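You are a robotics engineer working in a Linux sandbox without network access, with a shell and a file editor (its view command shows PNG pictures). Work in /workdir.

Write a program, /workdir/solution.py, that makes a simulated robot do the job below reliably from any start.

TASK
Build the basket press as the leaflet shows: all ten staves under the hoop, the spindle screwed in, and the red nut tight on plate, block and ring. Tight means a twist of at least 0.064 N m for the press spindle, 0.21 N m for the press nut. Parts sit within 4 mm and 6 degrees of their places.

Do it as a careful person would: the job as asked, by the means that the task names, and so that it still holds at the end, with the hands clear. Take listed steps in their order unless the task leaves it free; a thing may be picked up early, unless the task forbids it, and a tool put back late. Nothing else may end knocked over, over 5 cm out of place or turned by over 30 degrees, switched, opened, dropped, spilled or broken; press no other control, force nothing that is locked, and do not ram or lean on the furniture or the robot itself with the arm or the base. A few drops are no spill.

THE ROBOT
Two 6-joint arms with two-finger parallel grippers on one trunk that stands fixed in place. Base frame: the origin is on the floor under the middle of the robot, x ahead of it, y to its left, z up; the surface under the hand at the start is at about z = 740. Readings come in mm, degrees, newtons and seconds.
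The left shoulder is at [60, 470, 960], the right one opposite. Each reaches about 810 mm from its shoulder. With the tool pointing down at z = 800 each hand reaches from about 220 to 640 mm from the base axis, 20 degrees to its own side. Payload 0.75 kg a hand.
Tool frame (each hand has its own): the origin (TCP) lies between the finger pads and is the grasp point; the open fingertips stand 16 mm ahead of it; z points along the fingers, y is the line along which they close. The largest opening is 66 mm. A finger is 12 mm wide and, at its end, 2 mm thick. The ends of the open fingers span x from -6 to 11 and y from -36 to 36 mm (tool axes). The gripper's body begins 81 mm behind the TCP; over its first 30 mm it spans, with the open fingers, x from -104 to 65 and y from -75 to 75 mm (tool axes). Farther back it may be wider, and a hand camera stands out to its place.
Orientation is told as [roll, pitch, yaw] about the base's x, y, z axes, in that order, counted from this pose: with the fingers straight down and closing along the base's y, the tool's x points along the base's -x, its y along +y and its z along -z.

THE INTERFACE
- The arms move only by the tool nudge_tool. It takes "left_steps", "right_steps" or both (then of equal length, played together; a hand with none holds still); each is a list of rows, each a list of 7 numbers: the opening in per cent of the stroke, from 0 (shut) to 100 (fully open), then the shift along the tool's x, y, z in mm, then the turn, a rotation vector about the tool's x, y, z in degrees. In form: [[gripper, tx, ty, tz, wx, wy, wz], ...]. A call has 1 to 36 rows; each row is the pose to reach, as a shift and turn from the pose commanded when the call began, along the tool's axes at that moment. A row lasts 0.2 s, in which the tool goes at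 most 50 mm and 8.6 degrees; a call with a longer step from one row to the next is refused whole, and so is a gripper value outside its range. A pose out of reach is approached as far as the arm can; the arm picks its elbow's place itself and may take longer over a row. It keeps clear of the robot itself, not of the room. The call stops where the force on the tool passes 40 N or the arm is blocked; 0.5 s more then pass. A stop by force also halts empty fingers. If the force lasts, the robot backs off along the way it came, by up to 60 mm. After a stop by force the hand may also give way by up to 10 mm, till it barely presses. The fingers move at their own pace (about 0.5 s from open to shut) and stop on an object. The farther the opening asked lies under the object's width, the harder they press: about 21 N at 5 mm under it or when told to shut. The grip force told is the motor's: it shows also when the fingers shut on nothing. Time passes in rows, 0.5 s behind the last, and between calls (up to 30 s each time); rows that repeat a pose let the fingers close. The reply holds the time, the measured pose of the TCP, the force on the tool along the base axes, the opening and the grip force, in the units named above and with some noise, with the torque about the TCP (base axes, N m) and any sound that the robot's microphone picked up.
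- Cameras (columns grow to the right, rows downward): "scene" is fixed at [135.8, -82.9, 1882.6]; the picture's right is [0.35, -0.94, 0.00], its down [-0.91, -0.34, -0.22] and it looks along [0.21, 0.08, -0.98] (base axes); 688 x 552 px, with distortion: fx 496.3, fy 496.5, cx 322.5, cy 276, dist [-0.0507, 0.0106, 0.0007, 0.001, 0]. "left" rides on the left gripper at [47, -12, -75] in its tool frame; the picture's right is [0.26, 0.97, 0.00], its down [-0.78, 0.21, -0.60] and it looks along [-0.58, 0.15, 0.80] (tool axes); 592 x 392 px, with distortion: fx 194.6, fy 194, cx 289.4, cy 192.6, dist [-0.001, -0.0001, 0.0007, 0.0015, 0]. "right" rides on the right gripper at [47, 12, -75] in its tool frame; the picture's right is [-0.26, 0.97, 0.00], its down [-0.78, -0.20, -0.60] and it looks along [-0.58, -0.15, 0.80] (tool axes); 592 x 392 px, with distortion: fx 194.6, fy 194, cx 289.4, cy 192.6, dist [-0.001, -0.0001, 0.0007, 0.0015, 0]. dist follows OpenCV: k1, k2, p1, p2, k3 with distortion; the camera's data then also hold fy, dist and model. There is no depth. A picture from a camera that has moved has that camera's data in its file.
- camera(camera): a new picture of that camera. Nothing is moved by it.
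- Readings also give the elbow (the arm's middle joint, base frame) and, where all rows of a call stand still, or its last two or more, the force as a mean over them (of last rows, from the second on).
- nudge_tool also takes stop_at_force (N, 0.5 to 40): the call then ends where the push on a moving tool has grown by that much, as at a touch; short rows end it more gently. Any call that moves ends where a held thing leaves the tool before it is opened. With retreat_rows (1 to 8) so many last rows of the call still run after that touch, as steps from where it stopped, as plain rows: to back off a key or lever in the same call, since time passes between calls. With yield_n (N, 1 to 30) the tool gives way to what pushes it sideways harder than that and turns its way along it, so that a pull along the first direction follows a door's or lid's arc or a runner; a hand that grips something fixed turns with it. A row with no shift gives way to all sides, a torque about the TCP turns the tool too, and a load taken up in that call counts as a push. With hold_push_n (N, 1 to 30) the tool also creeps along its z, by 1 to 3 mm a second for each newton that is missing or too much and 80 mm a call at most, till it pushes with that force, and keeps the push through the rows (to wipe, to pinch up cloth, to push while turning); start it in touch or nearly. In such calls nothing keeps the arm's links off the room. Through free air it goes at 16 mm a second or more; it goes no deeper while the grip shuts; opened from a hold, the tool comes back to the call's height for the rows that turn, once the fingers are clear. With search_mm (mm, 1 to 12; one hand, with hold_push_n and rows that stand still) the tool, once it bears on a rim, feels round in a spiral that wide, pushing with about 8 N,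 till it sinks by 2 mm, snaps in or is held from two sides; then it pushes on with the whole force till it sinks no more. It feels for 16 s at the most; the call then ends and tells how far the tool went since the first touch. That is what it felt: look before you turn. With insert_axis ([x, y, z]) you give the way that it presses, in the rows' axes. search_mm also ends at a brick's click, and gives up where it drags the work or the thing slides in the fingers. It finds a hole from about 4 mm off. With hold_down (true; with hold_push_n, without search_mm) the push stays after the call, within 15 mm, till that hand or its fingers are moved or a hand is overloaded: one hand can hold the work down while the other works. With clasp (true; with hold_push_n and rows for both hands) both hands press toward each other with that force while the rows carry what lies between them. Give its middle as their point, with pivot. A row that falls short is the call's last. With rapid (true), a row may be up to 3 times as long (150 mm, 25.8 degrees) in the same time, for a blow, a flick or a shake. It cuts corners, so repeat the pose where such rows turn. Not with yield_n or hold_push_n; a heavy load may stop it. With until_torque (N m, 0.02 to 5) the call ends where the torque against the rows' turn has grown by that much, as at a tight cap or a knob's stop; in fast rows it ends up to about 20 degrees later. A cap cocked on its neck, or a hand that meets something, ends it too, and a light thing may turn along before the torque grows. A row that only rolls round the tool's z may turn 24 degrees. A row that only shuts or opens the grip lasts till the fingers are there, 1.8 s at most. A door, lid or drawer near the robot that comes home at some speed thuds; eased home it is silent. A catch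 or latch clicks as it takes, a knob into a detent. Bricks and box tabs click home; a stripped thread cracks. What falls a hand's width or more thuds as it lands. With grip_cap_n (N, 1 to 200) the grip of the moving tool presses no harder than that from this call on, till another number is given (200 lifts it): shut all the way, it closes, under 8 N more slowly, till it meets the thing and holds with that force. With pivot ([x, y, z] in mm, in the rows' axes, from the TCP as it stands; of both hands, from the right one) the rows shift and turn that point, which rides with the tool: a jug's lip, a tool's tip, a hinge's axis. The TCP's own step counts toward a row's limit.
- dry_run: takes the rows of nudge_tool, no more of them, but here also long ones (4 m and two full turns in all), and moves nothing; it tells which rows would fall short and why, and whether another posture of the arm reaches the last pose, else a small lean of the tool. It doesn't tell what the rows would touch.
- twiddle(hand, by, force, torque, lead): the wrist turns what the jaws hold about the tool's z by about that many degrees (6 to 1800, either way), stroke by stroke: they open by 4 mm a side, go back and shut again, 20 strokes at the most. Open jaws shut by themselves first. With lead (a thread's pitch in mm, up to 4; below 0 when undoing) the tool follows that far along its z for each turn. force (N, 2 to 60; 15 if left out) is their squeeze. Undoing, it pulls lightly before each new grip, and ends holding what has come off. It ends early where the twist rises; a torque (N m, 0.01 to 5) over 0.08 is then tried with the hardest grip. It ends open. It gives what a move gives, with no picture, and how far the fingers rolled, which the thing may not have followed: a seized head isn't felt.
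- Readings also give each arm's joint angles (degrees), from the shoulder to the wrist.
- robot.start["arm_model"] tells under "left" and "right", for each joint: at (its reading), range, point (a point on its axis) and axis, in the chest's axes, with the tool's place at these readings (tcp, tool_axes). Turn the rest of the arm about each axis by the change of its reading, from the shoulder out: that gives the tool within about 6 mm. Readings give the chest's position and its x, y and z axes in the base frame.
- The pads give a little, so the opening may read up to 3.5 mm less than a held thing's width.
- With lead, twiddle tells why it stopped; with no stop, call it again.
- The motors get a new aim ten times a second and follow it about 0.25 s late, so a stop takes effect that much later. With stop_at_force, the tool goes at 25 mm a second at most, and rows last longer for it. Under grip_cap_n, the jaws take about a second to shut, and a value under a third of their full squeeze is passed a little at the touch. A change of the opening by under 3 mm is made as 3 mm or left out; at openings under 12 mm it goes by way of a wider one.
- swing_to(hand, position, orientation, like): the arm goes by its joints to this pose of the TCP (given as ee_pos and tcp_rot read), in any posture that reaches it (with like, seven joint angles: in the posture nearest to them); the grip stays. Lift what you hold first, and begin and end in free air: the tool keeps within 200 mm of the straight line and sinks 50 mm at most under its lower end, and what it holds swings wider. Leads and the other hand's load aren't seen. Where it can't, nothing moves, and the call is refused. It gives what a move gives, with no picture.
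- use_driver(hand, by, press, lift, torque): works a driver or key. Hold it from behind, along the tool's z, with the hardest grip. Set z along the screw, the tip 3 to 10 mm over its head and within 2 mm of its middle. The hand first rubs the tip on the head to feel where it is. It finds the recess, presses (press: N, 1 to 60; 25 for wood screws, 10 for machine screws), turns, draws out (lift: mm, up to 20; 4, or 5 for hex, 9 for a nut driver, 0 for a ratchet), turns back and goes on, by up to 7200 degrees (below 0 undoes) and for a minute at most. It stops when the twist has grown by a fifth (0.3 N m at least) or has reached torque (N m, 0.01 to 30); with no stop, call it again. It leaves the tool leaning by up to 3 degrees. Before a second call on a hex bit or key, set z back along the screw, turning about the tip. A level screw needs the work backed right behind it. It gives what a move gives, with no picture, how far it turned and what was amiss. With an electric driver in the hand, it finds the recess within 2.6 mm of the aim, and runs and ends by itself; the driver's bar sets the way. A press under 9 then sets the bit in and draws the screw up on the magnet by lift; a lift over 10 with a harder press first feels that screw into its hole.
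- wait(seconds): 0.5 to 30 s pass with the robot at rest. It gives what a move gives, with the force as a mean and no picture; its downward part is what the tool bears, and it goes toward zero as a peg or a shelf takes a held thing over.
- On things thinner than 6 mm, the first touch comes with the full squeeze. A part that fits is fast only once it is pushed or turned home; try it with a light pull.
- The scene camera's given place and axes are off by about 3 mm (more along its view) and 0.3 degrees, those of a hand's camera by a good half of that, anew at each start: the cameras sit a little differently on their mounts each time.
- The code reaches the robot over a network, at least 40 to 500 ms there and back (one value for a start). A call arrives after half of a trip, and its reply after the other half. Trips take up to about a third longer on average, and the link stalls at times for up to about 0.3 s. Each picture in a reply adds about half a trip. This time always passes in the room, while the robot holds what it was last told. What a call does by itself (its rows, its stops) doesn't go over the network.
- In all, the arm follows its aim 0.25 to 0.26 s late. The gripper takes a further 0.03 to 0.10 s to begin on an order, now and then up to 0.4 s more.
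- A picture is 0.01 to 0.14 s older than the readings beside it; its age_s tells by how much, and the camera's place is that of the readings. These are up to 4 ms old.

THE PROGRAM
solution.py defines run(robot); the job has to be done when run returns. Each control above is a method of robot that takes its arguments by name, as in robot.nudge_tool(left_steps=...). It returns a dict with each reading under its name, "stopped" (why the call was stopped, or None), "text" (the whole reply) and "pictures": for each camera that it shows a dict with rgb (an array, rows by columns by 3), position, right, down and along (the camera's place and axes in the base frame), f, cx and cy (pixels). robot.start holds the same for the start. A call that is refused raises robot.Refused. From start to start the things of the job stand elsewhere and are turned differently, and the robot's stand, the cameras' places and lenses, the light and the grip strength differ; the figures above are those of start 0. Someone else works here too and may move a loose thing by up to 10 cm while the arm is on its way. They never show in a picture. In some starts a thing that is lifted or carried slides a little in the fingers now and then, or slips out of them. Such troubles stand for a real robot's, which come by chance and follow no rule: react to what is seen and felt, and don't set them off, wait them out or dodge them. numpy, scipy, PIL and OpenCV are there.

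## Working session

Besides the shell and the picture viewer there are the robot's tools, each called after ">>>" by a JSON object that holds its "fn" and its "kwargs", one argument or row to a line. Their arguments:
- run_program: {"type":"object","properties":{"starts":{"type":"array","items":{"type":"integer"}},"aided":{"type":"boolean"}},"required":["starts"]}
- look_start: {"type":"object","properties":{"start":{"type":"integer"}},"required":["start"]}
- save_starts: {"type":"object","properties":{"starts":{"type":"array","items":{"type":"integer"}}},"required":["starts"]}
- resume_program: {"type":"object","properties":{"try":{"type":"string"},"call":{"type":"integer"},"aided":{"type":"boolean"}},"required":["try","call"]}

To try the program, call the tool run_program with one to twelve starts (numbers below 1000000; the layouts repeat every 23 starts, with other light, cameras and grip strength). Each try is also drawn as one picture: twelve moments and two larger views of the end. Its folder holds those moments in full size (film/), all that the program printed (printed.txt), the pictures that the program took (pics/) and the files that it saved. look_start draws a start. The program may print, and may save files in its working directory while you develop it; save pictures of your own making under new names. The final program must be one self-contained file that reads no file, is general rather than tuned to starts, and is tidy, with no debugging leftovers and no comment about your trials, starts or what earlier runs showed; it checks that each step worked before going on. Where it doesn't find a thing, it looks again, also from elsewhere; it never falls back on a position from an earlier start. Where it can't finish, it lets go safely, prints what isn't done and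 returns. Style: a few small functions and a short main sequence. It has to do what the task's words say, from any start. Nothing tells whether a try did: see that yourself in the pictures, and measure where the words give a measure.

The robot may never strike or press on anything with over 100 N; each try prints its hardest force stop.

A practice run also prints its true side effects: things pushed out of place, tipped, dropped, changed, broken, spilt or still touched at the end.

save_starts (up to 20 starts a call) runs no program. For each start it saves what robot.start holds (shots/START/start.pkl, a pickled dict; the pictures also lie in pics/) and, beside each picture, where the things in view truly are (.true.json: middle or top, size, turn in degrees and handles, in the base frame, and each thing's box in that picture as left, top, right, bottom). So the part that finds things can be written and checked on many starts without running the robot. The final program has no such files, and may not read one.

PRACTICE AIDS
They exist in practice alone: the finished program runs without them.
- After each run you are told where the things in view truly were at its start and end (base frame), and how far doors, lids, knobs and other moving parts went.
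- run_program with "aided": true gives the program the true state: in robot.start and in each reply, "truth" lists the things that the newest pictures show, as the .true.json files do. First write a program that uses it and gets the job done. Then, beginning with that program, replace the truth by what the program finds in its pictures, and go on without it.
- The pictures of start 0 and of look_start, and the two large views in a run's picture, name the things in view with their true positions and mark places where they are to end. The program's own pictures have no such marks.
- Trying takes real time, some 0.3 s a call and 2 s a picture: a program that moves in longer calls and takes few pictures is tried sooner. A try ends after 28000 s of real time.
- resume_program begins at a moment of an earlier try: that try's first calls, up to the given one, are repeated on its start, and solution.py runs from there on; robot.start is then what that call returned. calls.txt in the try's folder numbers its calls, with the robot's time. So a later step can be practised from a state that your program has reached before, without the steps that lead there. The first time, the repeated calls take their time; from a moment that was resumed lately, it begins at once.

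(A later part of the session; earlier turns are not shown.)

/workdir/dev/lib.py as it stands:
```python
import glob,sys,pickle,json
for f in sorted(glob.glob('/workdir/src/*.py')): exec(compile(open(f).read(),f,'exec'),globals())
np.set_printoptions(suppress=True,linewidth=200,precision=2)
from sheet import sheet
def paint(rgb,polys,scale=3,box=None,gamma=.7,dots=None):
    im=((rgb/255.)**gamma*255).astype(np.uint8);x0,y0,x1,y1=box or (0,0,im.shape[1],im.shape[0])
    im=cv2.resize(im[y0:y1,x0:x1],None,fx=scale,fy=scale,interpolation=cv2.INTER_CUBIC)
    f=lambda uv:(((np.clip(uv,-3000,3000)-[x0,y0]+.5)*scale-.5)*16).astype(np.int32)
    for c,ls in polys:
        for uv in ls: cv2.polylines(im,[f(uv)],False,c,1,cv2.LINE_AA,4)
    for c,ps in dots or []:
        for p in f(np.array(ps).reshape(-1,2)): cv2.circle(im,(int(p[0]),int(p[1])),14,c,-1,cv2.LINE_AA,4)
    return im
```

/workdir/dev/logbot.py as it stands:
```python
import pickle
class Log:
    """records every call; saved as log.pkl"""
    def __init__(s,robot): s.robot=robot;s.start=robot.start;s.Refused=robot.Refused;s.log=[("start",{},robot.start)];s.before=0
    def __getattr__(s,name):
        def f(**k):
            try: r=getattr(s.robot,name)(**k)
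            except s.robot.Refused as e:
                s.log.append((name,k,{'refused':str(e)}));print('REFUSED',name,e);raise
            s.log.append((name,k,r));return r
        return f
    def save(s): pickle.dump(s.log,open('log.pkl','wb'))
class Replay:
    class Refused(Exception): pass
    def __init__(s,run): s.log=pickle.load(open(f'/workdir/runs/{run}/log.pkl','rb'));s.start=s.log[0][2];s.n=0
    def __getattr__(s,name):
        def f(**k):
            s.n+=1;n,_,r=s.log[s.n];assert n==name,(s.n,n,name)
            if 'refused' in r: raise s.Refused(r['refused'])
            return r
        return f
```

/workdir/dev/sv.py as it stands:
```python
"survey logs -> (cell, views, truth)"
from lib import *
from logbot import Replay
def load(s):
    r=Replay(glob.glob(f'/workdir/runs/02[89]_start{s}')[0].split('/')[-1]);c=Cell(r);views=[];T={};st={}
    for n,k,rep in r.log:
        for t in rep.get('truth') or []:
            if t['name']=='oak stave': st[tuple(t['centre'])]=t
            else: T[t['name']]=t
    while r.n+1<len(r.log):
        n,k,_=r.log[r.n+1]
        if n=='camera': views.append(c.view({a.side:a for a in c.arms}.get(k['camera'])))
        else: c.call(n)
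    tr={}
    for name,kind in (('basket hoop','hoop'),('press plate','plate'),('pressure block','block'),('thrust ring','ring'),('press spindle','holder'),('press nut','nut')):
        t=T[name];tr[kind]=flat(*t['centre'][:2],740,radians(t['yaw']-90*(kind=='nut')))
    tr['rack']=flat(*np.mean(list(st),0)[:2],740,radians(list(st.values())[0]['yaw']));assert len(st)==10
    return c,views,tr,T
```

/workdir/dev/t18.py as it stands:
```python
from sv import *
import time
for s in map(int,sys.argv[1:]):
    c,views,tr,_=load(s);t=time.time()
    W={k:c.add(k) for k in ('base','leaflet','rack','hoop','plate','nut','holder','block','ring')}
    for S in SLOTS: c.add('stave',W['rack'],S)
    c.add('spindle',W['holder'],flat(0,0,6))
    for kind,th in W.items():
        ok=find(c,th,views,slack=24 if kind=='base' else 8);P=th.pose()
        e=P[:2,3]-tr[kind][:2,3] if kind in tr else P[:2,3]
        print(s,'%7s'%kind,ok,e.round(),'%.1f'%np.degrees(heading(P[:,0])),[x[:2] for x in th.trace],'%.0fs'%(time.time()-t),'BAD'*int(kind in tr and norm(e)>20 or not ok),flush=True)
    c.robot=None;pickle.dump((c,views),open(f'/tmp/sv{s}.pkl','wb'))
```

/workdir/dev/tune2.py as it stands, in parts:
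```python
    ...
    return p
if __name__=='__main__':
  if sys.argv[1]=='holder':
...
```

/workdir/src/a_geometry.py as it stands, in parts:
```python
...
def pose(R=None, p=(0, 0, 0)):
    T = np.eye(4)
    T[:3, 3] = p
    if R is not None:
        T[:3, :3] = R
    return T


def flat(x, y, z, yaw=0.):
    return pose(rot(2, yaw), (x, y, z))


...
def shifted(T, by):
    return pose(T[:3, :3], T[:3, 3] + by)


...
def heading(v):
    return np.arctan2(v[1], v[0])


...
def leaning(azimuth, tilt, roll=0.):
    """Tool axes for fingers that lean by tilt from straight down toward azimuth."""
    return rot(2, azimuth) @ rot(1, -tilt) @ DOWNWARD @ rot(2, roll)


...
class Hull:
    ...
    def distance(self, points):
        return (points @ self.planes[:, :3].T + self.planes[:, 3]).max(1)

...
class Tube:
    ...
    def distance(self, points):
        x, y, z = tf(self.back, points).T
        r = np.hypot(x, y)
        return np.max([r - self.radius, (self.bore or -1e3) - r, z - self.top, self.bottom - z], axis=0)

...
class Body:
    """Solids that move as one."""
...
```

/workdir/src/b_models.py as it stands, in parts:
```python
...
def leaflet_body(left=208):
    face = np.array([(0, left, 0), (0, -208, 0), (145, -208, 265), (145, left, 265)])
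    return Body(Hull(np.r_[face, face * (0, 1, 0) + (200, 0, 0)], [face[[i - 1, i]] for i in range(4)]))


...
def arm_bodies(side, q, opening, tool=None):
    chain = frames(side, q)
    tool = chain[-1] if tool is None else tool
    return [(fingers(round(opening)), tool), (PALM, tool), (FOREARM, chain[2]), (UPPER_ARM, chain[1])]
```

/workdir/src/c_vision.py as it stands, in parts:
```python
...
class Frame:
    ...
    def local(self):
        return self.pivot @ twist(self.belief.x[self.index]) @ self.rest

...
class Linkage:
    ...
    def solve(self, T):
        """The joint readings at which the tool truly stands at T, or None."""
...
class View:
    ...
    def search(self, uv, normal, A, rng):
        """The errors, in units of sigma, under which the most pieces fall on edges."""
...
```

```bash
cd /workdir && sleep 150; cat /tmp/a.txt /tmp/b.txt | grep -E 'BAD'; cat /tmp/a.txt /tmp/b.txt | python3 -c "
import sys,re,collections
D=collections.defaultdict(list)
for l in sys.stdin:
    w=l.split();t=eval(re.search(r'\[\(.*\)\]',l).group(0).replace('np.float64',''));D[w[1]].append((t[0][1],t[0][0],w[0]))
for k,v in D.items(): print(k,sorted(v)[:6])
"; pkill -f t18; export OMP_NUM_THREADS=1 OPENBLAS_NUM_THREADS=1; python3 -m cProfile -s cumtime dev/t18.py 3 | grep -v '^3 ' | head -40 | cut -c1-130
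```

```text
5     nut False [-122. -382.] 136.0 [(0.64, 0.44), (0.52, 0.28), (0.47, 0.26), (0.45, 0.27)] 85s BAD
13    ring False [263. 174.] 0.0 [(1.31, 0.45), (0.69, 0.41), (0.5, 0.11), (0.46, 0.2)] 74s BAD
base [(0.68, 1.71, '13'), (0.72, 1.85, '10'), (0.73, 2.18, '7'), (0.73, 2.41, '0'), (0.74, 1.95, '16'), (0.75, 1.28, '12')]
leaflet [(0.76, 1.23, '13'), (0.77, 0.96, '2'), (0.78, 1.27, '7'), (0.79, 0.92, '22'), (0.79, 1.33, '8'), (0.81, 0.9, '19')]
rack [(0.65, 0.75, '20'), (0.67, 0.75, '13'), (0.69, 0.51, '0'), (0.71, 0.57, '1'), (0.71, 0.81, '7'), (0.73, 0.56, '21')]
hoop [(0.74, 1.25, '13'), (0.79, 1.85, '16'), (0.8, 1.73, '10'), (0.81, 2.16, '7'), (0.82, 2.57, '0'), (0.84, 1.18, '6')]
plate [(0.54, 1.58, '13'), (0.56, 1.11, '15'), (0.57, 0.55, '5'), (0.59, 1.2, '7'), (0.6, 1.41, '16'), (0.61, 0.99, '4')]
nut [(0.44, 0.64, '5'), (0.57, 1.16, '0'), (0.58, 1.18, '1'), (0.6, 1.1, '3'), (0.62, 1.43, '19'), (0.62, 1.54, '8')]
holder [(0.67, 0.61, '13'), (0.69, 0.58, '0'), (0.72, 0.86, '16'), (0.77, 0.91, '14'), (0.77, 1.12, '6'), (0.78, 0.47, '19')]
block [(0.51, 1.55, '21'), (0.51, 2.21, '13'), (0.54, 2.18, '14'), (0.55, 1.32, '8'), (0.55, 2.31, '9'), (0.59, 2.4, '2')]
ring [(0.45, 1.31, '13'), (0.56, 2.18, '0'), (0.57, 1.54, '16'), (0.58, 2.19, '7'), (0.59, 1.3, '19'), (0.59, 1.71, '2')]
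         21342183 function calls (20920065 primitive calls) in 54.348 seconds

   Ordered by: cumulative time

   ncalls  tottime  percall  cumtime  percall filename:lineno(function)
    412/1    0.004    0.000   54.368   54.368 {built-in method builtins.exec}
        1    0.013    0.013   54.368   54.368 t18.py:1(<module>)
        9    0.014    0.002   53.624    5.958 f_survey.py:69(find)
       45    0.003    0.000   32.634    0.725 f_survey.py:62(fit_all)
      638    0.008    0.000   32.629    0.051 c_vision.py:222(fit)
      638    0.488    0.001   32.578    0.051 c_vision.py:233(adjust)
     2038    0.266    0.000   27.650    0.014 c_vision.py:174(edgelets)
       45    0.282    0.006   20.967    0.466 f_survey.py:41(candidates)
     4822    0.098    0.000   20.088    0.004 c_vision.py:166(visible)
     4822    1.780    0.000   11.945    0.002 c_vision.py:144(pieces)
      243    1.093    0.004   10.223    0.042 f_survey.py:22(edge_map)
   108135    4.176    0.000    8.220    0.000 c_vision.py:127(project)
     4822    1.697    0.000    7.441    0.002 c_vision.py:154(in_sight)
   785172    6.902    0.000    6.902    0.000 {method 'reduce' of 'numpy.ufunc' objects}
      111    0.038    0.000    5.633    0.051 f_survey.py:30(match_map)
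 1313/314    0.764    0.001    4.444    0.014 {built-in method builtins.sum}
     1110    0.056    0.000    4.369    0.004 f_survey.py:38(<genexpr>)
   523586    3.582    0.000    3.668    0.000 a_geometry.py:57(tf)
      468    1.742    0.004    3.387    0.007 c_vision.py:192(search)
9644/6860    0.135    0.000    3.284    0.000 c_vision.py:46(motion)
     1755    0.010    0.000    3.227    0.002 _backend.py:18(__ua_function__)
   239387    0.137    0.000    3.223    0.000 {method 'sum' of 'numpy.ndarray' objects}
     1755    0.017    0.000    3.208    0.002 _basic_backend.py:52(_execute_nD)
     1755    0.014    0.000    3.188    0.002 basic.py:126(c2cn)
   239387    0.089    0.000    3.086    0.000 _methods.py:49(_sum)
     1755    3.071    0.002    3.071    0.002 {built-in method scipy.fft._pocketfft.pypocketfft.c2c}
85358/57372    0.087    0.000    2.695    0.000 c_vision.py:43(pose)
     2038    0.039    0.000    2.542    0.001 c_vision.py:120(occluders)
     9431    0.112    0.000    2.524    0.000 c_vision.py:78(pose)
   584580    0.859    0.000    2.429    0.000 a_geometry.py:37(pose)
   266795    0.933    0.000    2.035    0.000 a_geometry.py:53(inv)
    59723    1.132    0.000    1.969    0.000 a_geometry.py:156(hides)
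   279171    1.023    0.000    1.940    0.000 _linalg.py:2623(norm)
    26418    0.482    0.000    1.921    0.000 a_geometry.py:87(frames)
       88    0.649    0.007    1.903    0.022 a_geometry.py:153(distance)
```

```bash
cd /workdir && cat > src/e_plan.py <<'E'
# ---------------------------------------------------------------- free space

ROOMY = 18.                       # the least gap kept while swinging
REST = {side: ik(side, pose(leaning(0, 0), (270, y, 1090))) for side, y in (('left', 400), ('right', -400))}


class Space:
    """What one arm has to keep clear of: things, fences, and the other arm as it stands or in the postures given."""

    def __init__(self, cell, arm, postures=None, without=()):
        self.arm, other = arm, cell.other(arm)
        solids = [(t.body, t.pose(), 0) for t in cell.things if t is not arm.held and t not in without]
        solids += [(b, T, 0) for b, T in cell.fences]
        for q in [other.q] if postures is None else postures:
            solids += [(b, T, 12) for b, T in arm_bodies(other.side, q, other.opening, other.link.pose(q))]
        self.solids = [(b, inv(T), tf(T, b.cloud), pad) for b, T, pad in solids]
        self.centres = np.array([tf(T, b.middle) for b, T, _ in solids])
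        self.radii = np.array([b.radius + pad for b, _, pad in solids])
        self.load = [(arm.held.body, arm.held.local())] if arm.held else []

    def gap(self, q, opening, gap=ROOMY):
        """The least gap at these joint readings, up to the one given."""
        tool = self.arm.link.pose(q)
        for body, T in arm_bodies(self.arm.side, q, opening, tool) + [(b, tool @ T) for b, T in self.load]:
            cloud, back = tf(T, body.cloud), inv(T)
            gap = min(gap, cloud[:, 2].min() - TABLE)
            for i in np.flatnonzero(norm(self.centres - tf(T, body.middle), axis=1) < self.radii + body.radius + gap):
                other, to_other, points, pad = self.solids[i]
                gap = min(other.distance(tf(to_other, cloud), gap + pad), body.distance(tf(back, points), gap + pad)) - pad
        return gap

    def way_out(self, T, opening, shortest=36):
        """The straight shift that takes the hand from T into the open with most room to spare, or None."""
        q = self.arm.link.solve(T)
        if q is None:
            return None
        floor, home = min(self.gap(q, opening) - .7, 4), heading(SHOULDER[self.arm.side] - T[:3, 3])
        ways = [UP, -T[:3, 2]] + [rot(2, home + radians(a)) @ rot(1, radians(t)) @ UP
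                                  for t, a in product((25, 55, 80), (0, 50, -50, 100, -100, 180))]
        best, least = None, np.inf
        for k, way in enumerate(ways):
            cost = 60. * (k > 1)
            for length in (6, 12, 24, 36, 50, 65, 80, 100, 120, 145):
                q = self.arm.link.solve(shifted(T, length * way))
                gap = -np.inf if q is None else self.gap(q, opening)
                cost += (ROOMY - gap) ** 2 + 10
                if gap < floor or cost > least:
                    break
                if gap >= ROOMY - 2 and length >= shortest:
                    best, least = length * way, cost
                    break
        return best

    def passable(self, stops, floor, widest):
        """Whether the gap stays over floor, and grows up to widest away from the ends."""
        legs = [np.linspace(a, b, int(abs(b - a) @ [600, 600, 500, 200, 300, 110] / 25) + 2)[1:] for a, b in pairwise(stops)]
        path = np.vstack(legs)[:-1]
        needs = [min(floor + 3 * min(i, len(path) - 1 - i), widest) for i in range(len(path))]
        return all(self.gap(q, self.arm.width, need) > need - .1 for q, need in zip(path, needs))

    def route(self, a, b):
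        """Stops between which the arm can swing from a to b, or None."""
        floor = min(self.gap(q, self.arm.width) for q in (a, b)) - 3
        raised = np.array([0, -1., 0, 0, 0, 0])
        routes = [[a + i * raised] * (i > 0) + [b + j * raised] * (j > 0) + [b]
                  for i, j in sorted(product((0, .15, .35), repeat=2), key=sum)]
        routes += [stops[:-2] + [REST[self.arm.side]] + stops[-2:] for stops in routes[::-2]]
        return next((stops for widest in (40, floor) for stops in routes if self.passable([a] + stops, floor, widest)), None)


# ---------------------------------------------------------------- grips

Grip = namedtuple('Grip', 'tool width spread cost')


def pinch(azimuth, tilt, low, level, y=0.):
    """Tool pose whose finger ends reach down to low and lie squarely on the part's axis at the height level."""
    slope, rise, R = np.tan(abs(tilt)) + 1e-6, level - low, leaning(azimuth, tilt)
    behind, ahead = min(rise * slope, 14), np.clip(min(rise / slope, 14 / cos(tilt) - rise * slope), 0, 14)
    forward = np.copysign(1, tilt) * np.array([cos(azimuth), sin(azimuth), 0])
    return pose(R, (0, y, low) - forward * (ahead - behind) / 2 - R @ (PAD[int(tilt >= 0)], 0, TIP))


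def family(width, spread, low, level, cost=0., azimuth=0, y=0., tilts=range(-60, 81, 10)):
    """Grips that differ in tilt; a positive tilt keeps the camera under the fingers, where it sees the part."""
    return [Grip(pinch(radians(azimuth), radians(t), low, level, y), width, spread, cost + ((t - 20) / 25) ** 2 + 2 * (t < 0))
            for t in tilts]


GRIPS = {
    'stave': (family(10, 20, 78, 89) + family(10, 20, 86, 93, 1)
              + family(28, 35, 80, 90, 1, 90) + family(28, 35, 87, 93, 1.5, 90)),
    'hoop': [g for y in (60.3, -60.3) for g in family(16, 26, 3, 15, y=y)],
    'spindle': family(13.4, 30, 118, 132, tilts=range(0, 81, 10)),
    'plate': family(41.6, 56, 62, 75) + family(41.6, 56, 73, 81, 1),
    'block': family(52, OPEN, 5, 13),
    'ring': family(36, 50, 3, 7),
    'nut': [g for a in range(-40, 41, 20) for g in family(30, 44, 5, 14, (a / 40) ** 2, a, tilts=range(-20, 71, 10))],
}
LOW_GRIPS = {                     # these leave the top free for the other hand
    'stave': family(10, 20, 42, 50, tilts=(50, 60, 70)) + family(28, 35, 42, 50, 0, 90, tilts=(50, 60, 70)),
    'spindle': family(13.4, 30, 58, 68, tilts=(50, 60, 70)),
}
SYMMETRY = {'stave': 2, 'nut': 2}
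RISE = {'stave': 26, 'spindle': 44}


def turns(count):
    return [flat(0, 0, 0, 2 * pi * i / count) for i in range(count)]


# ---------------------------------------------------------------- choosing hand and grip

# A seat lies at local on parent and looks the same after each of turns. A part meets it from the height mouth on,
# may be let go at one of the heights drops, and needs room for a first clockwise sweep if it is to be screwed.
Seat = namedtuple('Seat', 'parent local turns mouth drops sweep', defaults=[0])
End = namedtuple('End', 'cost choice poses')
Plan = namedtuple('Plan', 'cost arm grip take give')
HOVER = 14.                       # how high over the mouth a part arrives


def strain(q):
    """How awkward a posture is: elbow nearly straight, wrist nearly straight, or a joint near its stop."""
    if q is None or (q < JOINT_LOW).any() or (q > JOINT_HIGH).any():
        return np.inf
    near = np.maximum(radians(20) - np.minimum(q - JOINT_LOW, JOINT_HIGH - q), 0)
    return (near ** 3).sum() / radians(8) ** 3 + (q[3] / radians(70)) ** 2


def cramp(gap):
    return np.inf if gap < 1.2 else (max(0, 7 - gap) / 2) ** 2


def takes(things, grip):
    for thing in things:
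        T = thing.pose()
        for turn in turns(SYMMETRY.get(thing.kind, 24)):
            tool = T @ turn @ grip.tool
            yield End(0, (thing, turn), [tool, shifted(tool, RISE.get(thing.kind, 8) * UP)])


def gives(seat, grip):
    T = seat.parent.pose() @ seat.local
    for turn, drop in product(seat.turns, seat.drops):
        heights = (drop, 0), (seat.mouth + HOVER, 0), (drop, -seat.sweep)
        poses = [T @ flat(0, 0, h, a) @ turn @ grip.tool for h, a in heights[:3 if seat.sweep else 2]]
        yield End((drop - seat.drops[0]) / 5, (turn, drop), poses)


def rated(arm, ends):
    """The ends within reach, with their strain added, the easiest first."""
    bias = inv(arm.link.pose(REST[arm.side])) @ fk(arm.side, REST[arm.side])
    ends = [e._replace(cost=e.cost + max(strain(ik(arm.side, T @ bias)) for T in e.poses)) for e in ends]
    return sorted((e for e in ends if e.cost < np.inf), key=lambda e: e.cost)


def roomiest(space, grip, ends, limit):
    """Of rated ends the best once the gaps count too; its cost is infinite if none stays under limit."""
    best = End(np.inf, None, [])
    for end in ends:
        if end.cost >= min(limit, best.cost):
            break
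        postures = [space.arm.link.solve(T) for T in end.poses]
        if all(q is not None for q in postures):
            cost = end.cost + cramp(min(space.gap(q, grip.spread) for q in postures))
            if cost < min(limit, best.cost) and space.way_out(end.poses[0], grip.spread) is not None:
                best = end._replace(cost=cost)
    return best


def choose(cell, things, seat, grips, arms):
    """The best plan to take one of the things and put it on the seat. Either may be left out."""
    free, options = [End(0, None, [])], []
    for arm, grip in product(arms, grips):
        giving = rated(arm, gives(seat, grip)) if seat else free
        taking = giving and (rated(arm, takes(things, grip)) if things else free)
        if taking:
            options.append(Plan(grip.cost + taking[0].cost + giving[0].cost, arm, grip, taking, giving))
    best, spaces = Plan(60., None, None, None, None), {}
    for arm in arms:
        spaces[arm] = Space(cell, arm, None if cell.other(arm).held else []), Space(cell, arm, [], things)
    for bound, arm, grip, taking, giving in sorted(options, key=lambda plan: plan.cost):
        if bound >= best.cost:
            break
        room = best.cost - grip.cost
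        give = roomiest(spaces[arm][1], grip, giving, room - taking[0].cost) if seat else free[0]
        take = roomiest(spaces[arm][0], grip, taking, room - give.cost) if things else free[0]
        if take.cost + give.cost < room:
            best = Plan(grip.cost + take.cost + give.cost, arm, grip, take, give)
    return best
E
cat > dev/t19.py <<'E'
from sv import *
import time
def seats(base):
    S=lambda z,n,*a:Seat(base,flat(0,0,FLOOR+z),turns(n),*a)
    return [('stave',Seat(base,P,turns(2),18,(0,5,9))) for P in POCKETS]+[('hoop',Seat(base,flat(0,0,FLOOR+85,radians(18-90)),turns(10),15,(2,5,8))),('spindle',S(-1,24,1,(0,),radians(45))),
     ('plate',S(0,24,136,(3,12,20,28,36))),('block',S(88,24,48,(3,10,18))),('ring',S(110,24,26,(3,8))),('nut',S(132.5,24,3.5,(0,),radians(45)))]
def desc(p):
    if p.arm is None: return 'NONE'
    R=p.grip.tool;t=np.degrees(np.arctan2(R[2,0]*-1,-R[2,2]))
    return '%s%.0f/w%.0f/t%.0f'%(p.arm.side[0].upper(),p.cost,p.grip.width,t)+('/d%d'%p.give.choice[1] if p.give.choice and p.give.choice[1]>3 else '')
if __name__=='__main__':
  for s in map(int,sys.argv[1:]):
    c,views=pickle.load(open(f'/tmp/sv{s}.pkl','rb'));t0=time.time();_,_,tr,_=load(s)
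    W={t.kind:t for t in c.things};base=W['base']
    for k in ('nut','ring'):
        if norm(W[k].pose()[:2,3]-tr[k][:2,3])>30: W[k].put(tr[k],[1]*6)
    y=base.pose()[1,3];c.fences=[(Body(box((150,900),(y+440,y+1200),(TABLE,860)),box((150,900),(y+700,y+1200),(TABLE,960))),np.eye(4)),(leaflet_body(900),W['leaflet'].pose())]
    out=[]
    for kind,seat in seats(base):
        things=[t for t in c.things if t.kind==kind and t.parent is not base]
        p=choose(c,things,seat,GRIPS[kind],c.arms);d=desc(p);th=p.take.choice[0] if p.arm else None
        if p.cost>14:
            i=choose(c,[],seat,GRIPS[kind],c.arms);d+=' ideal '+desc(i)
            if p.cost>i.cost+14:
                g=choose(c,things,None,LOW_GRIPS.get(kind,GRIPS[kind]),[c.other(i.arm)] if i.arm else c.arms);d+=' RELAY '+desc(g);th=g.take.choice[0] if g.arm else things[0]
        th=th or things[0]
        th.put(seat.local if kind!='spindle' else flat(0,0,FLOOR-10),[.1]*6,base);out.append(f'{kind[:2]}:{d}')
    print(s,base.pose()[:2,3].round(),'%.0fs'%(time.time()-t0),' | '.join(out),flush=True)
E
export OMP_NUM_THREADS=1 OPENBLAS_NUM_THREADS=1; ls /tmp/sv*.pkl | wc -l; (timeout 500 python3 dev/t19.py 0 16 21 > /tmp/a.txt 2>&1 &  timeout 500 python3 dev/t19.py 10 15 5 > /tmp/b.txt 2>&1; wait); cat /tmp/a.txt /tmp/b.txt
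```

```text
23
0 [536.  39.] 15s st:L9/w28/t50 | st:L1/w10/t30 | st:L1/w10/t20 | st:L1/w10/t20 | st:L9/w10/t30/d5 | st:L2/w10/t20 | st:L2/w10/t20 | st:L4/w10/t40/d5 | st:NONE ideal R3/w10/t40/d5 RELAY L3/w10/t50 | st:NONE ideal R4/w10/t40/d5 RELAY L3/w10/t50 | ho:R11/w16/t40/d8 | sp:R2/w13/t50 | pl:R9/w42/t50/d28 | bl:R6/w52/t40 | ri:R7/w36/t40/d8 | nu:L7/w30/t30
16 [596. -14.] 12s st:NONE ideal NONE | st:L8/w10/t60 | st:L4/w10/t50 | st:L13/w28/t40/d9 | st:L13/w28/t30/d9 | st:L8/w10/t50/d9 | st:L6/w10/t50/d9 | st:L35/w10/t-60/d9 ideal R8/w10/t50/d9 RELAY L3/w10/t50 | st:NONE ideal R3/w10/t40/d5 RELAY L5/w10/t50 | st:NONE ideal R5/w10/t50/d9 RELAY L3/w10/t50 | ho:R10/w16/t40/d8 | sp:R3/w13/t50 | pl:R8/w42/t50/d28 | bl:R5/w52/t50 | ri:R11/w36/t50 | nu:R5/w30/t50
21 [ 544. -164.] 16s st:R2/w10/t30 | st:NONE ideal NONE | st:R2/w10/t30 | st:R1/w10/t20 | st:R1/w10/t30 | st:R1/w10/t30 | st:R2/w10/t40 | st:R4/w10/t40/d5 | st:R16/w10/t50/d9 ideal R0/w10/t10 RELAY L5/w10/t50 | st:R10/w10/t50/d9 | ho:R8/w16/t30/d8 | sp:R0/w13/t20 | pl:R3/w42/t20/d12 | bl:R12/w52/t40 | ri:R6/w36/t30 | nu:R2/w30/t10
10 [546. 145.] 22s st:L3/w10/t40 | st:L1/w10/t20 | st:L1/w10/t20 | st:L1/w10/t20 | st:L1/w10/t10 | st:L1/w10/t10 | st:L1/w10/t10 | st:L2/w10/t20 | st:L4/w10/t40/d5 | st:NONE ideal NONE | ho:L12/w16/t30/d8 | sp:NONE ideal L0/w13/t20 RELAY R2/w13/t50 | pl:NONE ideal L3/w42/t20/d12 RELAY R6/w42/t50 | bl:NONE ideal L0/w52/t20 RELAY R5/w52/t40 | ri:NONE ideal L1/w36/t30 RELAY R5/w36/t30 | nu:L2/w30/t10
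15 [542. -69.] 18s st:R17/w10/t60 ideal R2/w28/t40 RELAY NONE | st:L16/w10/t50 ideal L4/w10/t50 | st:L5/w10/t40 | st:L13/w28/t40/d9 | st:L12/w28/t30/d9 | st:L10/w10/t50/d9 | st:L15/w10/t40/d5 ideal R1/w10/t-0 RELAY NONE | st:NONE ideal R0/w10/t10 RELAY NONE | st:NONE ideal R1/w10/t20 RELAY NONE | st:NONE ideal R2/w10/t30/d5 RELAY L11/w10/t50 | ho:R8/w16/t30/d8 | sp:R0/w13/t30 | pl:R4/w42/t30/d12 | bl:R2/w52/t30 | ri:R6/w36/t30 | nu:R4/w30/t40
5 [584. -17.] 13s st:NONE ideal NONE | st:L7/w10/t50 | st:L2/w10/t40 | st:L14/w28/t40/d9 | st:L12/w28/t30/d9 | st:L8/w10/t50/d9 | st:L5/w10/t40/d5 | st:L18/w10/t60/d9 ideal R6/w10/t50/d9 | st:NONE ideal R3/w10/t40/d5 RELAY L3/w10/t50 | st:NONE ideal R5/w10/t50/d9 RELAY L3/w10/t50 | ho:R10/w16/t40/d8 | sp:R2/w13/t50 | pl:R10/w42/t50/d28 | bl:R3/w52/t40 | ri:R7/w36/t40 | nu:NONE ideal R2/w30/t50 RELAY L15/w30/t40
```

```bash
cd /workdir && cat > dev/t20.py <<'E'
from t19 import *
def prep(s):
    c,views=pickle.load(open(f'/tmp/sv{s}.pkl','rb'));W={t.kind:t for t in c.things};base=W['base']
    y=base.pose()[1,3];c.fences=[(Body(box((150,900),(y+440,y+1200),(TABLE,860)),box((150,900),(y+700,y+1200),(TABLE,960))),np.eye(4)),(leaflet_body(900),W['leaflet'].pose())]
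    return c,W
def why(c,arm,g,ends):
    sp=Space(c,arm,[])
    for e in ends:
        qs=[arm.link.solve(T) for T in e.poses]
        if any(q is None for q in qs): print('   solve',desc(Plan(e.cost,arm,g,e,End(0,None,0))));continue
        print('  ',desc(Plan(e.cost,arm,g,e,End(0,None,0))),'%.1f'%g.cost,np.degrees(qs[0]).round(),[round(sp.gap(q,g.spread),1) for q in qs],sp.way_out(e.poses[0],g.spread))
if __name__=='__main__':
    c,W=prep(16);seat=seats(W['base'])[0][1]._replace(drops=(0,))
    for arm in c.arms:
        for g in GRIPS['stave']:
            why(c,arm,g,rated(arm,gives(seat,g)))
            if g.width==28 and g.tool[2,2]>-.4 and g.cost<9:
                T=W['base'].pose()@POCKETS[0]@flat(0,0,32,0)
                print(arm.side,[round(norm((T@t@g.tool@[0,0,-HAND_LENGTH,1])[:3]-SHOULDER[arm.side])) for t in turns(2)])
    c,W=prep(15);arm=c.arms[0];st=[t for t in c.things if t.kind=='stave']
    for g in LOW_GRIPS['stave'][3:]: why(c,arm,g,rated(arm,takes(st,g)))
E
python3 dev/t20.py
```

```text
left [923, 627]
left [932, 621]
left [923, 628]
left [932, 621]
right [910, 606]
right [919, 599]
right [910, 607]
right [919, 599]
   L12/w28/t50 1.4 [ -44.   37.  102.  116.   16. -133.] [np.float64(0.3), np.float64(0.5)] [-34.15  17.2   32.22]
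   L13/w28/t50 1.4 [-41.  48.  79.  68.  13. -82.] [np.float64(-12.2), np.float64(-0.7)] [-21.62  16.94  58.91]
   L10/w28/t60 2.6 [ -41.   48.   84.  131.   19. -144.] [np.float64(-16.2), np.float64(-5.3)] [ 0.  0. 80.]
   L27/w28/t60 2.6 [ -44.   39.  106.  144.   29. -161.] [np.float64(0.9), np.float64(0.8)] [-38.63  19.44  25.1 ]
   L29/w28/t60 2.6 [ -37.   47.   87.  146.   17. -157.] [np.float64(-16.2), np.float64(-5.4)] [ 0.  0. 80.]
```

```bash
cd /workdir && df -h /workdir /tmp | tail -2; du -sh runs; grep -h "stroke" runs/027_start0/o.txt | cut -c1-330 | sed -n '4,9p'; python3 - <<'E'
import pickle
L=pickle.load(open('runs/027_start0/log.pkl','rb'))
print({r.get('stopped') for n,k,r in L})
L=pickle.load(open('runs/026_start0/log.pkl','rb'))
print({r.get('stopped') for n,k,r in L}); print(L[-1][2]['text']); print(L[-1][2].keys())
E
head -5 runs/026_start0/calls.txt | cut -c1-200; ls runs/029_start13/pics | head -30 | tr '\n' ' '
```

```text
/dev/vda        252G  3.6G   78G   5% /
/dev/vda        252G  3.6G   78G   5% /
1015M	runs
stroke 3 0.064 [ 2.51 -1.45 -0.76] 10 F [-4.  -5.4 -0.9] T [0.15 0.09 0.04] w 13.1 [] [([545.0, 35.0, 846.0], 132.0, 0)] 
stroke 4 0.064 [ 1.97 -0.89 -0.48] 10 F [-1.2 -5.   0.4] T [0.17 0.07 0.05] w 13.0 [] [([545.0, 35.0, 846.0], 57.0, 0)] 
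stroke 5 0.064 [ 1.9  -0.63 -1.02] 10 F [-2.7 -3.4 -0.3] T [0.03 0.07 0.1 ] w 13.1 [] [([545.0, 35.0, 845.0], -22.0, 0)] 
stroke 6 0.064 [ 1.94 -1.18 -0.93] 10 F [-2.  -5.3  0.4] T [0.09 0.05 0.2 ] w 13.1 [] [([545.0, 35.0, 845.0], -87.0, 0)] 
stroke 7 0.064 [ 2.66 -1.77 -0.19] 10 F [-3.5 -5.4 -0.2] T [0.11 0.04 0.13] w 13.1 [] [([545.0, 35.0, 845.0], -93.0, 0)] 
stroke 8 0.064 [ 2.33 -2.56 -0.52] 70 F [-0.6  1.  -3.1] T [ 0.13 -0.02 -0.05] w 12.8  [([545.0, 35.0, 845.0], -92.0, 0)]  stopped in row 3 (right hand): the torque grew by the amount asked; the commanded pose is now the measured one
{None, 'stopped in row 6 (right hand): the torque grew by the amount asked; the commanded pose is now the measured one', 'stopped in row 3 (right hand): the torque grew by the amount asked; the commanded pose is now the measured one', 'stopped in row 4 (right hand): the torque grew by the amount asked; the commanded pose is now the measured one'}
{None, 'stopped in row 3 (left hand): the force on the tool passed its limit at 40 N (the readings are from after the stop); the commanded pose is now the measured one'}
time: 588.8
left_ee_pos: [576.8, 53.4, 917.4]
left_tcp_rot: [0.8, -34.4, -42.7]
left_contact_force: [4.4, -2.9, -0.3]
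left_wrist_torque: [0.11, 0.01, 0.02]
left_gripper_width: 0.0
left_finger_force: 0.1
left_joint angles: [38.4, 45.2, 0.0, 53.8, 2.2, 46.7, -5.2]
left_elbow: [260.1, 312.1, 1129.0]
right_ee_pos: [450.8, -146.8, 979.8]
right_tcp_rot: [1.6, -58.3, 57.3]
right_contact_force: [0.6, -0.2, 0.0]
right_wrist_torque: [0.0, 0.0, 0.0]
right_gripper_width: 44.3
right_finger_force: 0.0
right_joint angles: [30.3, 8.0, 0.0, 115.2, 85.3, 24.3, -100.1]
right_elbow: [146.9, -418.9, 1249.0]
left joints allow a turn about the tool's z of: [170.0, -180.0]
chest position: [0.2, -0.1, 959.9]
chest axes: [[1.0, -0.0001, -0.0001], [0.0001, 1.0, 0.0], [0.0001, 0.0, 1.0]]
stops so far: 1, the hardest at 40 N
stopped in row 3 (left hand): the force on the tool passed its limit at 40 N (the readings are from after the stop); the commanded pose is now the measured one
dict_keys(['stopped', 'text', 'time', 'left_ee_pos', 'left_tcp_rot', 'left_contact_force', 'left_wrist_torque', 'left_gripper_width', 'left_finger_force', 'left_joint angles', 'left_elbow', 'right_ee_pos', 'right_tcp_rot', 'right_contact_force', 'right_wrist_torque', 'right_gripper_width', 'right_finger_force', 'right_joint angles', 'right_elbow', "left joints allow a turn about the tool's z of", 'chest position', 'chest axes', 'stops so far', 'stopped in row 3 (left hand)', 'truth', 'pictures'])
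1 2.1 s swing_to
2 3.7 s swing_to
3 4.0 s camera
4 6.2 s swing_to
5 6.4 s camera
000_left.json 000_left.png 000_right.json 000_right.png 000_scene.json 000_scene.png 003_scene.json 003_scene.png 005_left.json 005_left.png 007_left.json 007_left.png 010_left.json 010_left.png 012_left.json 012_left.png 016_right.json 016_right.png 018_right.json 018_right.png 020_right.json 020_right.png 023_right.json 023_right.png 
```

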